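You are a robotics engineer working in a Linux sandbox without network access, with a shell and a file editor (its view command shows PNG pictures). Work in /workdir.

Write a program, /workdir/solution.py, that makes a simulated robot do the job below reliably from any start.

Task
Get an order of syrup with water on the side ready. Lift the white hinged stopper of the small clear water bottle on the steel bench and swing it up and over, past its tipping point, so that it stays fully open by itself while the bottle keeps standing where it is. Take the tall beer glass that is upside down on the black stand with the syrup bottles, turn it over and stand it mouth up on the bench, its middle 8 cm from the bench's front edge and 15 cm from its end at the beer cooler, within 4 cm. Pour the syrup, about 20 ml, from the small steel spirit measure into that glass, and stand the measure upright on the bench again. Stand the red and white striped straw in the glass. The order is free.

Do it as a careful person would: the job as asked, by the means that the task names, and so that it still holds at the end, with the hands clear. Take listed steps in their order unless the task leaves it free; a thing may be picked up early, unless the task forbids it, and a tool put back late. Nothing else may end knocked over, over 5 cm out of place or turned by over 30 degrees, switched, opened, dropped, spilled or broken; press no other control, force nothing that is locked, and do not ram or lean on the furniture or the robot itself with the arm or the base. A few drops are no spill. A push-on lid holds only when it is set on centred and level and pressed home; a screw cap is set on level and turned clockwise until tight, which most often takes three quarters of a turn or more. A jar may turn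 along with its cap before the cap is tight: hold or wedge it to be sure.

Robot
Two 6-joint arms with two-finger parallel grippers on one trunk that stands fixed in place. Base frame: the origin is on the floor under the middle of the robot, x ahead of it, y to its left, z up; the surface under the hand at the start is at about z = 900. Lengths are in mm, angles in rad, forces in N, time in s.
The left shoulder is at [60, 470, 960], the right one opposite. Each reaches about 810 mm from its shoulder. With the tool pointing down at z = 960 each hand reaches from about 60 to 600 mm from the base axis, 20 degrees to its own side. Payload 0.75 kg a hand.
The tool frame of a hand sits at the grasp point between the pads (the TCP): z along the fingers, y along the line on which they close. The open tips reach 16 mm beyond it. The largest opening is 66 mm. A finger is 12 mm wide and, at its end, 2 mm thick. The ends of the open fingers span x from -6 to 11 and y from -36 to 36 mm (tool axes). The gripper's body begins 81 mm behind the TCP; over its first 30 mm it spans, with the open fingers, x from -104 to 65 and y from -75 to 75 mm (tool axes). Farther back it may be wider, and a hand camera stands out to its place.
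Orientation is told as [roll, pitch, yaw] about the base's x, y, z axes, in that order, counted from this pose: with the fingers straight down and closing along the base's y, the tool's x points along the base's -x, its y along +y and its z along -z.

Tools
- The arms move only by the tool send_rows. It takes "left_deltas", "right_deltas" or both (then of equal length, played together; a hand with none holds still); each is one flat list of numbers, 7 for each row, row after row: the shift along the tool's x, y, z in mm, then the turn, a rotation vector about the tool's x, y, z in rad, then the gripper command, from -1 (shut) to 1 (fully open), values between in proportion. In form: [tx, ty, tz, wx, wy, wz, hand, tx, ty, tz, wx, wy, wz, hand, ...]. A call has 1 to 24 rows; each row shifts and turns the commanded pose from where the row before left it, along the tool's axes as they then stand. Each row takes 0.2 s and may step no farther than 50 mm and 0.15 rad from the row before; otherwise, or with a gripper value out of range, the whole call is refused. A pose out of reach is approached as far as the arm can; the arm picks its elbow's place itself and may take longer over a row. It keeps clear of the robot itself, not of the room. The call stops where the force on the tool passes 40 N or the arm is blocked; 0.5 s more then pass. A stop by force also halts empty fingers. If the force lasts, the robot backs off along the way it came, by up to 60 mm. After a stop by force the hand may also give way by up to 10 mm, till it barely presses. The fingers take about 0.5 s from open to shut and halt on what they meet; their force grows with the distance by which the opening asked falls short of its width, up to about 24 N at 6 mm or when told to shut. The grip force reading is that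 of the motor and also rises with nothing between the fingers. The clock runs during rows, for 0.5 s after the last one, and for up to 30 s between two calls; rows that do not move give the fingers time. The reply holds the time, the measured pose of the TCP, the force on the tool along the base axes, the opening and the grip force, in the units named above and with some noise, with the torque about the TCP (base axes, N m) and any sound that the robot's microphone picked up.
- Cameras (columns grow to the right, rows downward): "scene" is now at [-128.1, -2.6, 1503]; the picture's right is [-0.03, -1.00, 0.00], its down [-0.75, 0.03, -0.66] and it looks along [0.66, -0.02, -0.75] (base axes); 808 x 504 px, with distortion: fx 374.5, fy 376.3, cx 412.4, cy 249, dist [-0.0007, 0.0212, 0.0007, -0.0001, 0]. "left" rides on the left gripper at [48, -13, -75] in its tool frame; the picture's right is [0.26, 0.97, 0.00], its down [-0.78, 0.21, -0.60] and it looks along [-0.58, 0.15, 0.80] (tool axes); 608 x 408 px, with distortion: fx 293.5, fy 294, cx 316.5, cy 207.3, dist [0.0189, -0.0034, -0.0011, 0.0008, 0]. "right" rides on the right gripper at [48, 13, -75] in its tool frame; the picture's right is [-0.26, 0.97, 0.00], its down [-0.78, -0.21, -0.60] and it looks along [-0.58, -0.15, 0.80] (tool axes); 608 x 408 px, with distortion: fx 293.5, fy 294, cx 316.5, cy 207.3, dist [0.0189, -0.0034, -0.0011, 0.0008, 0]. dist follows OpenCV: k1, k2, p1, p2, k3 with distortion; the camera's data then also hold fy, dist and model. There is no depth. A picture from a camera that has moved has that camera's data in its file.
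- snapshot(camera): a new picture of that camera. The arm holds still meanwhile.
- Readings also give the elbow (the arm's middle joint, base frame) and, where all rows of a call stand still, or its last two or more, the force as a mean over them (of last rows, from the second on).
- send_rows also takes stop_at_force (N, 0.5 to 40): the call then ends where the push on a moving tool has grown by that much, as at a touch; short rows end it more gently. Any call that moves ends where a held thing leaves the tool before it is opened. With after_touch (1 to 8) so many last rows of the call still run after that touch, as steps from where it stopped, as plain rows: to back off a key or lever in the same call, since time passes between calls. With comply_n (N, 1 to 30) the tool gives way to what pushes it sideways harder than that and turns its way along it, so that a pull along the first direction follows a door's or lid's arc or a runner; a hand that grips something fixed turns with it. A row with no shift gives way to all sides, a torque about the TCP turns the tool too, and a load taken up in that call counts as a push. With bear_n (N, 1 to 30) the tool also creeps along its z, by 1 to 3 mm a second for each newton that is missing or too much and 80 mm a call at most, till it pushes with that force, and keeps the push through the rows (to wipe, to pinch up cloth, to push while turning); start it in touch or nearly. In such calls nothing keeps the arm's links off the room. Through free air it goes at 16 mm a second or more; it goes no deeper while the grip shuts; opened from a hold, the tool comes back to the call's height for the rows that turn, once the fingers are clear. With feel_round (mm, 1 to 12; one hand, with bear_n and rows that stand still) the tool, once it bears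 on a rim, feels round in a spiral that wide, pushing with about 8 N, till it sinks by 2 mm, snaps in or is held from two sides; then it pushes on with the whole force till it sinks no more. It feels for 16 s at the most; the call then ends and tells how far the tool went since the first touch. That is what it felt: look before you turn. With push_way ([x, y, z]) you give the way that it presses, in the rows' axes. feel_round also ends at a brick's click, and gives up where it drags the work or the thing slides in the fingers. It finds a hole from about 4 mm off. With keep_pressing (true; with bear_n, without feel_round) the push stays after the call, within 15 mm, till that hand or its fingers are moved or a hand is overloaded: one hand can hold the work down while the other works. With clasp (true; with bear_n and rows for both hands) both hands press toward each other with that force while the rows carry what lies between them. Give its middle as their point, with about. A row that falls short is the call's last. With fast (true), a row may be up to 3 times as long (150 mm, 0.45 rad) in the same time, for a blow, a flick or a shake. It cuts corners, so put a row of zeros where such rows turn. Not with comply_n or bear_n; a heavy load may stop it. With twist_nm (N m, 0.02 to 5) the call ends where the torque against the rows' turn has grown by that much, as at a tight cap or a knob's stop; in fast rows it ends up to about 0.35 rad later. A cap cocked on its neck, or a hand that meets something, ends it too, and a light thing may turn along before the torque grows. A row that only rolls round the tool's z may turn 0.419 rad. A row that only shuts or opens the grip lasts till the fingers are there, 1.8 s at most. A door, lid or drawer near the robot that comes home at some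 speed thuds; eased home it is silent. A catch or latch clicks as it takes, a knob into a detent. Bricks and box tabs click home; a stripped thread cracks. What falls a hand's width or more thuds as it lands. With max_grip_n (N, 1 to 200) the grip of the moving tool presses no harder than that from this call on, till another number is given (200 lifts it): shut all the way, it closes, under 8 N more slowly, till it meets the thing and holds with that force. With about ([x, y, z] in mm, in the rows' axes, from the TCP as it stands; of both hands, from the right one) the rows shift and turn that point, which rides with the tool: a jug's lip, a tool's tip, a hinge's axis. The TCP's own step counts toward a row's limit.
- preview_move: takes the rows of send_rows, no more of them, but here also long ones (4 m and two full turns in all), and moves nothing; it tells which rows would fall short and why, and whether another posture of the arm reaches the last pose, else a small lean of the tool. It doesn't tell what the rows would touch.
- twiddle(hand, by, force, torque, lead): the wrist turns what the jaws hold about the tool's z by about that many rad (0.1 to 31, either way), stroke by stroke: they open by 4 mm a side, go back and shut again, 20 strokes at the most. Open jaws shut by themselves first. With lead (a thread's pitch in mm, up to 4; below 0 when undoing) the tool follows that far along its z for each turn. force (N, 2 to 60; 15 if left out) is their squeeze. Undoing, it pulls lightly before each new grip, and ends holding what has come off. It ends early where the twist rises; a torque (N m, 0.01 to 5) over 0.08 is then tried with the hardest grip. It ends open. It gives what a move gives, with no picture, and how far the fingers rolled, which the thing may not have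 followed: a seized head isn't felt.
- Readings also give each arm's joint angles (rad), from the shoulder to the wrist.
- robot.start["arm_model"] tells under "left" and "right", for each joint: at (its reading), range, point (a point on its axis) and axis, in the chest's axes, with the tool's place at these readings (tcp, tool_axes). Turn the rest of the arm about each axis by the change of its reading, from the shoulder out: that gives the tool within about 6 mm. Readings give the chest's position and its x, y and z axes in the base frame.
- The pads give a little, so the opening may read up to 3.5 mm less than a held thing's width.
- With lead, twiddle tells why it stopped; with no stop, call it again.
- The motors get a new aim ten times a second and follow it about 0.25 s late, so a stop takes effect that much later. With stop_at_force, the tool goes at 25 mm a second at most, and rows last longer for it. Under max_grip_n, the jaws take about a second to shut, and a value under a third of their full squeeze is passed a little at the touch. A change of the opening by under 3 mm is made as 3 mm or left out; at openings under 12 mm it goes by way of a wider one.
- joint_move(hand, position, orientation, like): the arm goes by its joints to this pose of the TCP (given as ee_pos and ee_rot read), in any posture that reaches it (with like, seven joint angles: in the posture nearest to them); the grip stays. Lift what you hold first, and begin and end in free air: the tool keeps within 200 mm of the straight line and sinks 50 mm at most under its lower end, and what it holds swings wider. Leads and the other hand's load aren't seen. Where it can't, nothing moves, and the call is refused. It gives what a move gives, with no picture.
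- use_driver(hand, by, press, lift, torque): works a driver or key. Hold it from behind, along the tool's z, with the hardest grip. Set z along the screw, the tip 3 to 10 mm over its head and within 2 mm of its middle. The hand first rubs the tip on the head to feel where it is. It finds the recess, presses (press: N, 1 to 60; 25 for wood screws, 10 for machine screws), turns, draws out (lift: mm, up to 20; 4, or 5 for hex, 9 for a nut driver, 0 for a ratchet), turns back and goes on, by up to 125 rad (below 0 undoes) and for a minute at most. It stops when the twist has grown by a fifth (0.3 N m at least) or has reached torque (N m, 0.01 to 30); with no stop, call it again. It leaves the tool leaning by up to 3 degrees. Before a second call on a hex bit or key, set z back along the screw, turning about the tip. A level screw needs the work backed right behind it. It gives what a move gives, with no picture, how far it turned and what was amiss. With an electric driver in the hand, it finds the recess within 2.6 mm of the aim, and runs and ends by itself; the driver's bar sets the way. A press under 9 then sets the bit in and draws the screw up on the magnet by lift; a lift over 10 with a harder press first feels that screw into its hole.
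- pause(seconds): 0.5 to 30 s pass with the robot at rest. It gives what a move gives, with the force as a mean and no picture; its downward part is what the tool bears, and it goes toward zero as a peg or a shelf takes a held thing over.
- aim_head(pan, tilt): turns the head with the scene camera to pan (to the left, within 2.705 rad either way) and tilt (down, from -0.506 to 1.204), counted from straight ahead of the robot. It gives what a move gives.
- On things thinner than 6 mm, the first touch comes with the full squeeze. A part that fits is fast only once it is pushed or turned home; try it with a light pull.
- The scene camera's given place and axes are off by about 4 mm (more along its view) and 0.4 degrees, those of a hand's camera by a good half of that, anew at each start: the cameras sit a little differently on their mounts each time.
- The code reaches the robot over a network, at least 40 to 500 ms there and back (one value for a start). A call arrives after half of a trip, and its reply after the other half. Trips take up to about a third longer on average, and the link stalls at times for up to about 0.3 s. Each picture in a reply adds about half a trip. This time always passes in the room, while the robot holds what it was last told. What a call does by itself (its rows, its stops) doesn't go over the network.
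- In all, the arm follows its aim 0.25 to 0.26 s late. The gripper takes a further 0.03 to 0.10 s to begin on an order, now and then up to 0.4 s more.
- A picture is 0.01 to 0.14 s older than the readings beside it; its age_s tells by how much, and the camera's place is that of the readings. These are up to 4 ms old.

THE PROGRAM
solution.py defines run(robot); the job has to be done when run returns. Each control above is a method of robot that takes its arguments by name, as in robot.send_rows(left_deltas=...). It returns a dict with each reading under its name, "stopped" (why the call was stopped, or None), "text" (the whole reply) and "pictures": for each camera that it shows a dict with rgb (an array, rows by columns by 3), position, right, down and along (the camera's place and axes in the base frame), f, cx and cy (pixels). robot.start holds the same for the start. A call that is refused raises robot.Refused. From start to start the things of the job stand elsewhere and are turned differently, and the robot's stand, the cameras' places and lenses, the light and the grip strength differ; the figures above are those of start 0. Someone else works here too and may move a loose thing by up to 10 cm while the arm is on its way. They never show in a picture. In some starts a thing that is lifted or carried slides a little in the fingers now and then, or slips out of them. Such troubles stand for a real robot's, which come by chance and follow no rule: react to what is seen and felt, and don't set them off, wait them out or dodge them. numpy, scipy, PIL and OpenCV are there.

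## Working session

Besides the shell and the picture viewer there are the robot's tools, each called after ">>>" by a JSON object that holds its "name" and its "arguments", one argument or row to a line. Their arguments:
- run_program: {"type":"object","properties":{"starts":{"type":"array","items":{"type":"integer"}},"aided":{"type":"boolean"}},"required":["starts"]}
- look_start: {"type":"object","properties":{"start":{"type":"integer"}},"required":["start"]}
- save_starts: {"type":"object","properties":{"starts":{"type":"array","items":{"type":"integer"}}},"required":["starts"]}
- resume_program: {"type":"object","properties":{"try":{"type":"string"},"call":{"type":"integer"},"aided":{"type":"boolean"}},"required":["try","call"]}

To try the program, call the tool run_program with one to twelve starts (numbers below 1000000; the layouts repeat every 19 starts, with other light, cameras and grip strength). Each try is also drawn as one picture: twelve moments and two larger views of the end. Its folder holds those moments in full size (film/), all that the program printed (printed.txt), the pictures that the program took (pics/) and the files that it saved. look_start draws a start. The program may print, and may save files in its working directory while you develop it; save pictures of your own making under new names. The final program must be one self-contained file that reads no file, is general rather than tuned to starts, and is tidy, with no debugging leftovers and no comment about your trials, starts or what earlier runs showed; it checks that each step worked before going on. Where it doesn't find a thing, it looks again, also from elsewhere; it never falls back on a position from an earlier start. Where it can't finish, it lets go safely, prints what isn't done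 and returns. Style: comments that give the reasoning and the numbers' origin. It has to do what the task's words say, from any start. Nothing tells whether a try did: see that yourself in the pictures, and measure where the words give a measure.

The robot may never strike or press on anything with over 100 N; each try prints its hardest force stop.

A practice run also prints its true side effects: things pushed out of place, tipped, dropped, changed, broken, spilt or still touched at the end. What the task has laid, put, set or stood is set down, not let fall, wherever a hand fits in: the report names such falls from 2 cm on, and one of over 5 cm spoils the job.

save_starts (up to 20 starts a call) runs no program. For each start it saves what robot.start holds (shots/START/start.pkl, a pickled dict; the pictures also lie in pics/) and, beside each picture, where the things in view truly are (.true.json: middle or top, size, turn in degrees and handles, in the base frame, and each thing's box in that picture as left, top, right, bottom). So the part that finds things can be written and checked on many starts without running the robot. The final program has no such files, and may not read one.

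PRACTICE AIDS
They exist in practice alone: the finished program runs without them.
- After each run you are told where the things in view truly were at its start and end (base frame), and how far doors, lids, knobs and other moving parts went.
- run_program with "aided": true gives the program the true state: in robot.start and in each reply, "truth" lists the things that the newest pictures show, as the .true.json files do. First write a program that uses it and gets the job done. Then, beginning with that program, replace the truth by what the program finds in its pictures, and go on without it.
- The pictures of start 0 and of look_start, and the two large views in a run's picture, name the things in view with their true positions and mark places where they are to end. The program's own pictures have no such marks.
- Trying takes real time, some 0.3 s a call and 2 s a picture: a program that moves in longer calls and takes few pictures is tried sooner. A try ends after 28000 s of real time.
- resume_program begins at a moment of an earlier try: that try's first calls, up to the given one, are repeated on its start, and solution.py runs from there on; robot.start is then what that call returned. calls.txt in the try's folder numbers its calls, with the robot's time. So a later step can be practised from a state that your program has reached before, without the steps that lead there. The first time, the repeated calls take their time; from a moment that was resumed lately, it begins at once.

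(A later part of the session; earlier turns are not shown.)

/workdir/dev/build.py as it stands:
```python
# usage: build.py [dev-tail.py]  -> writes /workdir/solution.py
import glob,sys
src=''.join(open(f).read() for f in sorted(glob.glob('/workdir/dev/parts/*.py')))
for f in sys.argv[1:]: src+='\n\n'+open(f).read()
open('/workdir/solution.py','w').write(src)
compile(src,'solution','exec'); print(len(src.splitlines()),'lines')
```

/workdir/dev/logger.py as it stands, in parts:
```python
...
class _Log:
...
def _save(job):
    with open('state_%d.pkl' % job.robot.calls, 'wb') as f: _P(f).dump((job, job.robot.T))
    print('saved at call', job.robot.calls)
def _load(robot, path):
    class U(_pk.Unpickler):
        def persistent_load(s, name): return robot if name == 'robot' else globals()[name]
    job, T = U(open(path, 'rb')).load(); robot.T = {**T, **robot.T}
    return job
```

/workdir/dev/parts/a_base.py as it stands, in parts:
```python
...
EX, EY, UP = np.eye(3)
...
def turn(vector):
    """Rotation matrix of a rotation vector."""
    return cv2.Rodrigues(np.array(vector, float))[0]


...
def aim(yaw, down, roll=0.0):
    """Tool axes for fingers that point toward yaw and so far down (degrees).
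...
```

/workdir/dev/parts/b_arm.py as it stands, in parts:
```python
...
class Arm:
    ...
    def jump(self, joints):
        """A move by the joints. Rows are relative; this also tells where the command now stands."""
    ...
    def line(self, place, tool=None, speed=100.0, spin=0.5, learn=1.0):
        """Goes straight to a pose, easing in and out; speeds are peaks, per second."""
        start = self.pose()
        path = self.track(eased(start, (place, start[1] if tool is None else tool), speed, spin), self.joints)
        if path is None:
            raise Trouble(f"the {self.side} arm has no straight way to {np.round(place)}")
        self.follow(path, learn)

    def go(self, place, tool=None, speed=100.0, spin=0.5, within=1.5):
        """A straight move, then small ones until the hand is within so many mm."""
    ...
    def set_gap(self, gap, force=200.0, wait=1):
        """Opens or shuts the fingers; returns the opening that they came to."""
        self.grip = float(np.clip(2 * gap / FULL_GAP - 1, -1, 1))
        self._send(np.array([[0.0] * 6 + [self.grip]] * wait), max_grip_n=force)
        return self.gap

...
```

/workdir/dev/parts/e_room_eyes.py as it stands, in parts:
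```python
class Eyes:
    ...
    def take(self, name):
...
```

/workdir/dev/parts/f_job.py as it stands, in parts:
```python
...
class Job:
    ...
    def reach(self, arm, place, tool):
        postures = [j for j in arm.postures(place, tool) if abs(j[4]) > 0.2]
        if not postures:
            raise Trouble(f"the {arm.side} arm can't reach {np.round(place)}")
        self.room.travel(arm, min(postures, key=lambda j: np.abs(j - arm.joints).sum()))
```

>>> {"name": "resume_program", "arguments": {
  "try": "011_start0",
  "call": 28,
  "aided": true
}}

```text
start 0: the program ran to its end; ended at 123 s after 17 calls; force stops 0; side effects: none; picture: runs/013_start0/film.png
truly, at the start (base frame, mm): swing stopper middle [448.0, -70.0, 1143.0], turned to 0.0 degrees (shut 0.0, open 125.0); tall beer glass middle [538.0, 401.0, 979.0], turned 75.0 degrees; steel work bench top [620.0, -510.0, 900.0], turned -90.0 degrees; spirit measure middle [501.0, 23.0, 944.0], turned -48.0 degrees; paper straw middle [313.0, -32.0, 903.0], turned -31.0 degrees; black steel stand middle [733.0, 570.0, 450.0], turned -90.0 degrees; water flow lever middle [435.0, 513.0, 1274.0], turned to 80.0 degrees (shut 0.0, open 90.0); faceted tumbler middle [396.0, 551.0, 1021.0], turned -80.0 degrees; paper towel middle [419.0, 588.0, 971.0], its own corners [[346.0, 725.0, 973.0], [346.0, 469.0, 947.0], [492.0, 462.0, 950.0], [492.0, 725.0, 974.0]], 96% lying open; drip tray grid middle [419.0, 601.0, 970.0], turned -90.0 degrees; syrup bottle cap middle [616.0, 381.0, 1206.0], turned -48.0 degrees; bar spoon middle [535.0, -410.0, 904.0], turned -90.0 degrees; peach syrup bottle middle [616.0, 381.0, 1058.0], turned -48.0 degrees; braided beer hose middle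 [402.0, 462.0, 768.0]; tongs middle [625.0, -486.0, 915.0], turned -90.0 degrees; bucket bail middle [356.0, 595.0, 771.0], turned to -0.0 degrees (shut 0.0, open 170.0)
truly, at the end (base frame, mm): swing stopper middle [456.0, -68.0, 1143.0], turned to 0.0 degrees (shut 0.0, open 125.0); tall beer glass middle [538.0, 401.0, 979.0], turned 75.0 degrees; steel work bench top [620.0, -510.0, 900.0], turned -90.0 degrees; spirit measure middle [501.0, 23.0, 944.0], turned -48.0 degrees; paper straw middle [313.0, -32.0, 903.0], turned -31.0 degrees; black steel stand middle [733.0, 570.0, 450.0], turned -90.0 degrees; small water bottle middle [458.0, -68.0, 1023.0], turned -89.0 degrees; faceted tumbler middle [590.0, -180.0, 949.0], turned -50.0 degrees; faceted tumbler middle [598.0, -80.0, 949.0], turned -70.0 degrees; faceted tumbler middle [590.0, 20.0, 949.0], turned -90.0 degrees; tuna sandwich sign middle [630.0, -245.0, 901.0], turned 0.0 degrees; card reader enter key middle [559.0, 123.0, 925.0], slid to -0.0 (shut 0.0, open 2.0); card reader nine key middle [576.0, 126.0, 928.0], slid to -0.0 (shut 0.0, open 2.0); card reader zero key middle [557.0, 140.0, 925.0], slid to -0.0 (shut 0.0, open 2.0); card reader six key middle [592.0, 128.0, 931.0], slid to -0.0 (shut 0.0, open 2.0); card reader eight key middle [573.0, 142.0, 928.0], slid to -0.0 (shut 0.0, open 2.0)
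truly, parts that move: swing stopper turns from 0 (shut) to 125 (open) degrees: 0 at the start, 0 to 1.4 on the way, 0 at the end; water flow lever turns from 0 (shut) to 90 (open) degrees: 80 at the start, 80 to 80 on the way, 80 at the end; bucket bail turns from 0 (shut) to 170 (open) degrees: -0 at the start, -0 to -0 on the way, -0 at the end; card reader enter key slides from 0 (shut) to 2 (open) mm: -0 at the start, -0 to -0 on the way, -0 at the end; card reader zero key slides from 0 (shut) to 2 (open) mm: -0 at the start, -0 to -0 on the way, -0 at the end; card reader cancel key slides from 0 (shut) to 2 (open) mm: -0 at the start, -0 to -0 on the way, -0 at the end; card reader nine key slides from 0 (shut) to 2 (open) mm: -0 at the start, -0 to -0 on the way, -0 at the end; card reader eight key slides from 0 (shut) to 2 (open) mm: -0 at the start, -0 to -0 on the way, -0 at the end
[ 0.29 -0.17  0.31] [0.45 0.28 1.52 1.69 1.14 1.3 ] now 0.0 pivot [450.0, -70.0, 1109.0] axis [0.0, -1.0, 0.0] F [-13.9  -8.   -2.1] gap 44.1
saved at call 36
now 0.0 pivot [451.0, -70.0, 1109.0] axis [0.0, -1.0, 0.0] F [-13.6  -6.5  -0.2] gap 23.3
10 [ 0.86 -0.09  2.83] now 0.4 pivot [446.0, -70.0, 1110.0] axis [0.0, -1.0, 0.0] F [17.8  7.3  1.3] gap 22.9
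20 [-1.09 -0.91  4.79] now 0.8 pivot [439.0, -72.0, 1110.0] axis [0.0, -1.0, -0.01] F [15.3  6.1  5. ] gap 21.6
30 [-0.97 -0.45  9.66] now 1.3 pivot [434.0, -71.0, 1111.0] axis [0.0, -1.0, -0.01] F [14.   6.1  6.7] gap 21.6
40 [-3.82 -1.08 14.27] now 1.4 pivot [429.0, -72.0, 1111.0] axis [0.0, -1.0, -0.01] F [12.1  5.8 12.2] gap 19.9
now 0.0 pivot [458.0, -68.0, 1109.0] axis [0.01, -1.0, 0.0] F [1.9 0.5 2.8] gap 35.7
now 0.0 pivot [458.0, -68.0, 1109.0] axis [0.01, -1.0, 0.0] F [15.6  5.6 -0.5] gap 35.7
```

```bash
cd /workdir/dev; cat > t2.py <<'EOF'
def st(robot, arm):
    t = robot.T['swing stopper']; r = robot.last
    return f"now {t['now']} pivot {t['pivot']} axis {t['axis']} FR {np.array(r['right_force'])} FL {np.array(r['left_force'])} gap {r['right_finger_gap']} {r['left_finger_gap']}"
def run(robot):
    robot = _Log(robot, 36); job = _load(robot, '/workdir/runs/013_start0/state_36.pkl')
    R, L = job.right, job.left; robot.tag = 'look'
    P = np.array([451., -72.0, 1109])
    def pose(a):
        Q = turn(-EY * np.radians(a))
        tool = Q @ aim(90, 0, 180)
        return P + Q @ np.array([0, -6, 50.]), tool
    L.jump(L.joints)
    t = aim(-65, 5, 0); p = P + [0, 0, -22] - 3 * t[:, 2]
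    job.reach(L, p - 70 * t[:, 2], t); L.go(p, t, 40); print(L.pose()[0] - p, L.joints)
    L.set_gap(0, 15, 5); print(st(robot, R)); job.eyes.take('left'); _save(job)
    R.set_gap(0, 8, 4); print(st(robot, R))
    for a in range(8, 81, 8):
        p, t = pose(a); R.line(p, t, 25, 0.4, learn=0.3)
        if a % 24 == 0: job.eyes.take('right')
        print(a, R.pose()[0] - p, st(robot, R))
        if abs(robot.T['swing stopper']['pivot'][0] - 450) > 20: break
    R.set_gap(36, 200, 3); print(st(robot, R))
    R.line(R.pose()[0] + [0, -70, 0], speed=50); job.eyes.take('right'); print(st(robot, R))
    L.set_gap(66, 200, 3); print(st(robot, R))
    L.line(L.pose()[0] - 70 * L.pose()[1][:, 2], speed=50); job.eyes.take('right'); print(st(robot, R))
EOF
python3 build.py logger.py t2.py
```

```text
764 lines
```

>>> {"name": "resume_program", "arguments": {
  "try": "013_start0",
  "call": 36,
  "aided": true
}}

```text
start 0: the program ran to its end; ended at 162 s after 31 calls; force stops 0; side effects: none; picture: runs/014_start0/film.png
truly, at the start (base frame, mm): swing stopper middle [448.0, -70.0, 1143.0], turned to 0.0 degrees (shut 0.0, open 125.0); tall beer glass middle [538.0, 401.0, 979.0], turned 75.0 degrees; steel work bench top [620.0, -510.0, 900.0], turned -90.0 degrees; spirit measure middle [501.0, 23.0, 944.0], turned -48.0 degrees; paper straw middle [313.0, -32.0, 903.0], turned -31.0 degrees; black steel stand middle [733.0, 570.0, 450.0], turned -90.0 degrees; water flow lever middle [435.0, 513.0, 1274.0], turned to 80.0 degrees (shut 0.0, open 90.0); faceted tumbler middle [396.0, 551.0, 1021.0], turned -80.0 degrees; paper towel middle [419.0, 588.0, 971.0], its own corners [[346.0, 725.0, 973.0], [346.0, 469.0, 947.0], [492.0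, 462.0, 950.0], [492.0, 725.0, 974.0]], 96% lying open; drip tray grid middle [419.0, 601.0, 970.0], turned -90.0 degrees; syrup bottle cap middle [616.0, 381.0, 1206.0], turned -48.0 degrees; bar spoon middle [535.0, -410.0, 904.0], turned -90.0 degrees; peach syrup bottle middle [616.0, 381.0, 1058.0], turned -48.0 degrees; braided beer hose middle [402.0, 462.0, 768.0]; tongs middle [625.0, -486.0, 915.0], turned -90.0 degrees; bucket bail middle [356.0, 595.0, 771.0], turned to -0.0 degrees (shut 0.0, open 170.0)
truly, at the end (base frame, mm): swing stopper middle [418.0, -66.0, 1116.0], turned to 74.7 degrees (shut 0.0, open 125.0); tall beer glass middle [538.0, 401.0, 979.0], turned 75.0 degrees; steel work bench top [620.0, -510.0, 900.0], turned -90.0 degrees; spirit measure middle [501.0, 23.0, 944.0], turned -48.0 degrees; paper straw middle [313.0, -32.0, 903.0], turned -31.0 degrees; black steel stand middle [733.0, 570.0, 450.0], turned -90.0 degrees; small water bottle middle [452.0, -66.0, 1023.0], turned -91.0 degrees; faceted tumbler middle [590.0, 20.0, 949.0], turned -90.0 degrees; faceted tumbler middle [598.0, -80.0, 949.0], turned -70.0 degrees; faceted tumbler middle [590.0, -180.0, 949.0], turned -50.0 degrees; tuna sandwich sign middle [630.0, -245.0, 901.0], turned 0.0 degrees; card reader middle [630.0, 150.0, 926.0], turned -82.0 degrees; bar spoon middle [535.0, -410.0, 904.0], turned -90.0 degrees; top drawer middle [492.0, -400.0, 779.0], slid to 0.0 (shut 0.0, open 475.0); peach syrup bottle middle [616.0, 381.0, 1058.0], turned -48.0 degrees; tongs middle [625.0, -486.0, 915.0], turned -90.0 degrees
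truly, parts that move: swing stopper turns from 0 (shut) to 125 (open) degrees: 0 at the start, 0 to 76.1 on the way, 74.7 at the end; water flow lever turns from 0 (shut) to 90 (open) degrees: 80 at the start, 80 to 80 on the way, 80 at the end; bucket bail turns from 0 (shut) to 170 (open) degrees: -0 at the start, -0 to -0 on the way, -0 at the end; card reader enter key slides from 0 (shut) to 2 (open) mm: -0 at the start, -0 to -0 on the way, -0 at the end; card reader zero key slides from 0 (shut) to 2 (open) mm: -0 at the start, -0 to -0 on the way, -0 at the end; card reader cancel key slides from 0 (shut) to 2 (open) mm: -0 at the start, -0 to -0 on the way, -0 at the end; card reader nine key slides from 0 (shut) to 2 (open) mm: -0 at the start, -0 to -0 on the way, -0 at the end; card reader eight key slides from 0 (shut) to 2 (open) mm: -0 at the start, -0 to -0 on the way, -0 at the end
[0.04 1.14 0.58] [ 0.86  0.46  1.45 -0.85 -0.36  0.8 ]
now 0.0 pivot [450.0, -69.0, 1109.0] axis [-0.01, -1.0, 0.0] FR [-4.8 -2.7  1. ] FL [ 7.  -8.7  0.5] gap 44.1 46.8
saved at call 47
now -0.0 pivot [451.0, -68.0, 1109.0] axis [-0.01, -1.0, 0.01] FR [-2.3 -2.9  1.3] FL [ 6.3 -6.1 -0.7] gap 23.3 46.6
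8 [ 1.63 -0.52  1.61] now 1.4 pivot [448.0, -70.0, 1109.0] axis [-0.02, -1.0, 0.0] FR [18.  10.1  2.3] FL [ 3.4 -7.7  0.9] gap 23.3 46.2
16 [ 1.78 -2.58  3.97] now 3.3 pivot [445.0, -72.0, 1110.0] axis [-0.02, -1.0, -0.01] FR [20.   6.7  3.3] FL [  6.4 -10.9  -0.7] gap 22.3 46.2
24 [-1.35  0.35  4.34] now 18.0 pivot [447.0, -70.0, 1109.0] axis [-0.02, -1.0, 0.0] FR [16.   6.7  3.4] FL [  7.3 -10.2   0.3] gap 22.3 45.8
32 [-0.66  0.86  3.99] now 26.4 pivot [448.0, -69.0, 1109.0] axis [-0.02, -1.0, 0.0] FR [15.4  8.6  4.6] FL [  7.2 -10.2   0.1] gap 22.1 45.6
40 [-4.18  2.49  2.26] now 41.1 pivot [450.0, -68.0, 1109.0] axis [-0.02, -1.0, 0.0] FR [13.2  8.4  2.8] FL [ 6.8 -7.6 -1.3] gap 21.0 45.4
48 [-4.75  3.09  2.26] now 49.6 pivot [450.0, -68.0, 1109.0] axis [-0.02, -1.0, 0.0] FR [10.4  8.9  2. ] FL [ 8.  -9.2  0.2] gap 20.6 45.4
56 [-6.19  3.24  0.2 ] now 59.0 pivot [450.0, -68.0, 1109.0] axis [-0.02, -1.0, 0.0] FR [12.5 10.6  2.2] FL [ 8.5 -9.8 -0.2] gap 20.2 45.4
64 [-6.12  2.69 -1.34] now 68.2 pivot [450.0, -68.0, 1109.0] axis [-0.02, -1.0, 0.0] FR [-0.5  8.3  2.1] FL [ 6.6 -9.9 -0.7] gap 19.9 45.4
72 [-5.13  3.59 -0.7 ] now 76.1 pivot [451.0, -67.0, 1109.0] axis [-0.01, -1.0, 0.0] FR [-5.5  4.4  6.3] FL [ 5.5 -7.6 -4.3] gap 19.7 45.1
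80 [-4.53  3.51  3.94] now 76.1 pivot [451.0, -67.0, 1109.0] axis [-0.01, -1.0, 0.0] FR [-2.6  7.   9.8] FL [ 4.7 -5.2 -5.3] gap 18.3 45.1
now 74.6 pivot [452.0, -66.0, 1109.0] axis [-0.01, -1.0, 0.0] FR [-0.6  0.6  9.8] FL [ 3.7 -3.8 -5. ] gap 34.9 45.1
now 74.7 pivot [451.0, -66.0, 1109.0] axis [-0.02, -1.0, 0.0] FR [16.   6.1 -1.6] FL [ 2.8 -3.2 -3.9] gap 36.1 45.1
now 74.7 pivot [452.0, -66.0, 1109.0] axis [-0.02, -1.0, 0.0] FR [14.4  5.6 -2.9] FL [ 0.6 -2.7 -2.7] gap 36.1 65.9
now 74.7 pivot [452.0, -66.0, 1109.0] axis [-0.02, -1.0, 0.0] FR [11.7  5.  -2.3] FL [ 12.7 -14.7   0.4] gap 36.1 65.9
```

```bash
cd /workdir/dev
cat > t2.py <<'EOF'
def st(robot, arm):
    t = robot.T['swing stopper']; r = robot.last
    return f"now {t['now']} pivot {t['pivot']} axis {t['axis']} FR {np.array(r['right_force'])} FL {np.array(r['left_force'])} gap {r['right_finger_gap']} {r['left_finger_gap']}"
def run(robot):
    robot = _Log(robot, 47); job = _load(robot, '/workdir/runs/014_start0/state_47.pkl')
    R, L = job.right, job.left; robot.tag = 'look'
    P = np.array([451., -71.0, 1109])
    def pose(a):
        Q = turn(-EY * np.radians(a))
        tool = Q @ aim(90, 0, 180)
        return P + Q @ np.array([19, -6, 51.]), tool
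    R.line(R.pose()[0] + [0, -50, 10]); R.set_gap(0)
    p, t = pose(-25); R.line(p + [0, -40, 0], t); R.line(p, t, 40)
    for a in (-15, -8, 0, 8, 16, 24, 40, 55):
        p, t = pose(a); R.line(p, t, 25, 0.4, learn=1.0 if a < 0 else 0.0)
        if a in (0, 55): job.eyes.take('right')
        print(a, R.pose()[0] - p, st(robot, R))
    L.set_gap(66, 200, 3); print(st(robot, R))
    L.line(L.pose()[0] - 70 * L.pose()[1][:, 2], speed=50); print(st(robot, R)); _save(job)
    for a in (65, 75, 85, 95, 105, 115, 122, 129):
        p, t = pose(a); R.line(p, t, 25, 0.4, learn=0.5 if a < 110 else 0.0)
        if a in (85, 129): job.eyes.take('right')
        print(a, R.pose()[0] - p, st(robot, R))
        if robot.T['swing stopper']['now'] > 124.5 and a < 110: break
    p, t = pose(a - 15); R.line(p, t, 25, 0.4); print(st(robot, R))
    R.line(R.pose()[0] + [0, -70, 0], speed=50); job.eyes.take('right'); job.eyes.take('scene'); print(st(robot, R))
EOF
python3 build.py logger.py t2.py
```

```text
765 lines
```

>>> {"name": "resume_program", "arguments": {
  "try": "014_start0",
  "call": 47,
  "aided": true
}}

```text
start 0: the program ran to its end; ended at 178 s after 30 calls; force stops 0; side effects: none; picture: runs/015_start0/film.png
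truly, at the start (base frame, mm): swing stopper middle [448.0, -70.0, 1143.0], turned to 0.0 degrees (shut 0.0, open 125.0); tall beer glass middle [538.0, 401.0, 979.0], turned 75.0 degrees; steel work bench top [620.0, -510.0, 900.0], turned -90.0 degrees; spirit measure middle [501.0, 23.0, 944.0], turned -48.0 degrees; paper straw middle [313.0, -32.0, 903.0], turned -31.0 degrees; black steel stand middle [733.0, 570.0, 450.0], turned -90.0 degrees; water flow lever middle [435.0, 513.0, 1274.0], turned to 80.0 degrees (shut 0.0, open 90.0); faceted tumbler middle [396.0, 551.0, 1021.0], turned -80.0 degrees; paper towel middle [419.0, 588.0, 971.0], its own corners [[346.0, 725.0, 973.0], [346.0, 469.0, 947.0], [492.0, 462.0, 950.0], [492.0, 725.0, 974.0]], 96% lying open; drip tray grid middle [419.0, 601.0, 970.0], turned -90.0 degrees; syrup bottle cap middle [616.0, 381.0, 1206.0], turned -48.0 degrees; bar spoon middle [535.0, -410.0, 904.0], turned -90.0 degrees; peach syrup bottle middle [616.0, 381.0, 1058.0], turned -48.0 degrees; braided beer hose middle [402.0, 462.0, 768.0]; tongs middle [625.0, -486.0, 915.0], turned -90.0 degrees; bucket bail middle [356.0, 595.0, 771.0], turned to -0.0 degrees (shut 0.0, open 170.0)
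truly, at the end (base frame, mm): swing stopper middle [423.0, -69.0, 1088.0], turned to 125.0 degrees (shut 0.0, open 125.0); tall beer glass middle [538.0, 401.0, 979.0], turned 75.0 degrees; spirit measure middle [501.0, 23.0, 944.0], turned -48.0 degrees; paper straw middle [313.0, -32.0, 903.0], turned -31.0 degrees; black steel stand middle [733.0, 570.0, 450.0], turned -90.0 degrees; small water bottle middle [450.0, -70.0, 1023.0], turned -92.0 degrees; faceted tumbler middle [590.0, 20.0, 949.0], turned -90.0 degrees; faceted tumbler middle [598.0, -80.0, 949.0], turned -70.0 degrees; faceted tumbler middle [590.0, -180.0, 949.0], turned -50.0 degrees; tuna sandwich sign middle [630.0, -245.0, 901.0], turned 0.0 degrees; card reader middle [630.0, 150.0, 926.0], turned -82.0 degrees; bar spoon middle [535.0, -410.0, 904.0], turned -90.0 degrees; top drawer middle [492.0, -400.0, 779.0], slid to 0.0 (shut 0.0, open 475.0); peach syrup bottle middle [616.0, 381.0, 1058.0], turned -48.0 degrees; syrup bottle cap middle [616.0, 381.0, 1206.0], turned -48.0 degrees; tongs middle [625.0, -486.0, 915.0], turned -90.0 degrees
truly, parts that move: swing stopper turns from 0 (shut) to 125 (open) degrees: 0 at the start, 0 to 125 on the way, 125 at the end; water flow lever turns from 0 (shut) to 90 (open) degrees: 80 at the start, 80 to 80 on the way, 80 at the end; bucket bail turns from 0 (shut) to 170 (open) degrees: -0 at the start, -0 to -0 on the way, -0 at the end; card reader enter key slides from 0 (shut) to 2 (open) mm: -0 at the start, -0 to -0 on the way, -0 at the end; card reader nine key slides from 0 (shut) to 2 (open) mm: -0 at the start, -0 to -0 on the way, -0 at the end; card reader zero key slides from 0 (shut) to 2 (open) mm: -0 at the start, -0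 to -0 on the way, -0 at the end; card reader six key slides from 0 (shut) to 2 (open) mm: -0 at the start, -0 to -0 on the way, -0 at the end; card reader eight key slides from 0 (shut) to 2 (open) mm: -0 at the start, -0 to -0 on the way, -0 at the end
0.01, -1.0, 0.01] FR [20.3  7.3  0.1] FL [ 5.  -8.1 -0.4] gap 0.0 46.2
0 [-0.97  0.63 -1.33] now 0.2 pivot [450.0, -68.0, 1109.0] axis [-0.01, -1.0, 0.01] FR [21.1  7.7  0.5] FL [ 4.5 -6.1  0.7] gap 0.0 46.2
8 [ 0.77 -2.37 -1.62] now 0.7 pivot [446.0, -70.0, 1109.0] axis [-0.02, -1.0, 0.0] FR [22.   7.1  0.4] FL [ 5.6 -7.3  0.2] gap 0.0 45.8
16 [ 3.09 -4.52 -2.13] now 1.6 pivot [444.0, -71.0, 1110.0] axis [-0.03, -1.0, -0.01] FR [23.7  7.3 -0.3] FL [ 3.1 -7.5 -3.2] gap 0.0 45.6
24 [-1.95 -0.34 -0.87] now 21.8 pivot [448.0, -68.0, 1109.0] axis [-0.03, -1.0, 0.01] FR [15.1  6.2 -2. ] FL [ 6.  -5.1 -2.2] gap 0.0 44.9
40 [-1.03 -0.43 -1.01] now 37.8 pivot [448.0, -68.0, 1109.0] axis [-0.03, -1.0, 0.01] FR [17.1  8.4  1. ] FL [ 1.7 -2.9 -3.8] gap 0.0 44.7
55 [-0.8   0.55 -0.49] now 54.2 pivot [449.0, -67.0, 1109.0] axis [-0.03, -1.0, 0.01] FR [16.4  7.8 -0.1] FL [ 2.2 -2.9 -4.3] gap 0.0 44.7
now 60.1 pivot [450.0, -70.0, 1109.0] axis [-0.03, -1.0, 0.0] FR [14.6  7.  -0.7] FL [ 4.6 -6.1 -2.4] gap 0.0 65.7
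now 60.1 pivot [450.0, -70.0, 1109.0] axis [-0.03, -1.0, 0.0] FR [12.8  6.  -2. ] FL [ 11.6 -14.3  -0.5] gap 0.0 65.7
saved at call 63
65 [-0.49  0.2   0.59] now 65.3 pivot [450.0, -70.0, 1109.0] axis [-0.03, -1.0, 0.0] FR [14.3  8.1 -0.4] FL [  9.5 -13.6  -0.4] gap 0.0 65.7
75 [-2.23 -0.4  -1.82] now 77.3 pivot [450.0, -70.0, 1109.0] axis [-0.03, -1.0, 0.0] FR [16.6  8.1 -1.2] FL [  9.5 -13.1  -2.3] gap 0.0 65.7
85 [-0.8   0.18  0.62] now 85.1 pivot [450.0, -70.0, 1109.0] axis [-0.03, -1.0, 0.0] FR [12.8  7.3  0.2] FL [  9.5 -10.3  -2. ] gap 0.0 65.7
95 [-0.65  0.19  0.56] now 93.7 pivot [450.0, -70.0, 1109.0] axis [-0.03, -1.0, 0.0] FR [2.4 0.5 5.9] FL [ 9.2 -9.5 -1.8] gap 0.0 65.7
105 [-0.21  0.18  0.27] now 104.3 pivot [450.0, -70.0, 1109.0] axis [-0.04, -1.0, 0.0] FR [-0.9 -0.3  4.8] FL [ 7.7 -8.1 -2.3] gap 0.0 65.7
115 [-0.39  0.05 -0.67] now 115.2 pivot [450.0, -70.0, 1109.0] axis [-0.04, -1.0, 0.0] FR [-0.7 -0.1  6.1] FL [ 6.7 -7.2 -1.8] gap 0.0 65.7
122 [-0.6   0.51 -0.98] now 123.7 pivot [450.0, -70.0, 1109.0] axis [-0.04, -1.0, 0.0] FR [-2.8 -0.6  3.6] FL [ 7.3 -7.5 -1.8] gap 0.0 65.7
129 [-1.65  0.49  4.3 ] now 125.0 pivot [450.0, -70.0, 1109.0] axis [-0.04, -1.0, 0.0] FR [-0.9  2.4  8.4] FL [ 6.  -6.4 -1.5] gap 0.0 65.7
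now 125.0 pivot [450.0, -70.0, 1109.0] axis [-0.03, -1.0, 0.0] FR [ 1.2  0.2 -9.1] FL [ 6.3 -6.  -2.4] gap 0.0 65.7
now 125.0 pivot [450.0, -70.0, 1109.0] axis [-0.03, -1.0, 0.0] FR [14.9  6.4 -3.7] FL [ 5.7 -5.5 -1.8] gap 0.0 65.7
```

```bash
cd /workdir; ls dev dev/parts runs; wc -l dev/parts/*
```

```text
dev:
an1.py
an10.py
an11.py
an12.py
an13.py
an14.py
an15.py
an16.py
an2.py
an3.py
an4.py
an5.py
an6.py
an7.py
an8.py
an9.py
build.py
cal_010.pkl
cands.pkl
design.py
design2.py
e2.py
e3.py
e4.py
geo.py
kin0.py
lg.py
logger.py
mont.py
mot0.py
o1.py
o2.py
off.py
parts
reg0.py
rp.py
t1.py
t2.py
t_cal.py
t_cal2.py
vp.py

dev/parts:
a_base.py
b_arm.py
c_calib.py
d_find.py
e_room.py
e_room_eyes.py
f_job.py

runs:
002_start1
003_start0
004_start0
005_start3
006_start3
007_start3
007_start8
008_start11
009_start0
010_start5
011_start0
011_start3
011_start7
012_start0
013_start0
014_start0
015_start0
  116 dev/parts/a_base.py
  266 dev/parts/b_arm.py
  147 dev/parts/c_calib.py
   23 dev/parts/d_find.py
   75 dev/parts/e_room.py
   29 dev/parts/e_room_eyes.py
   49 dev/parts/f_job.py
  705 total
```

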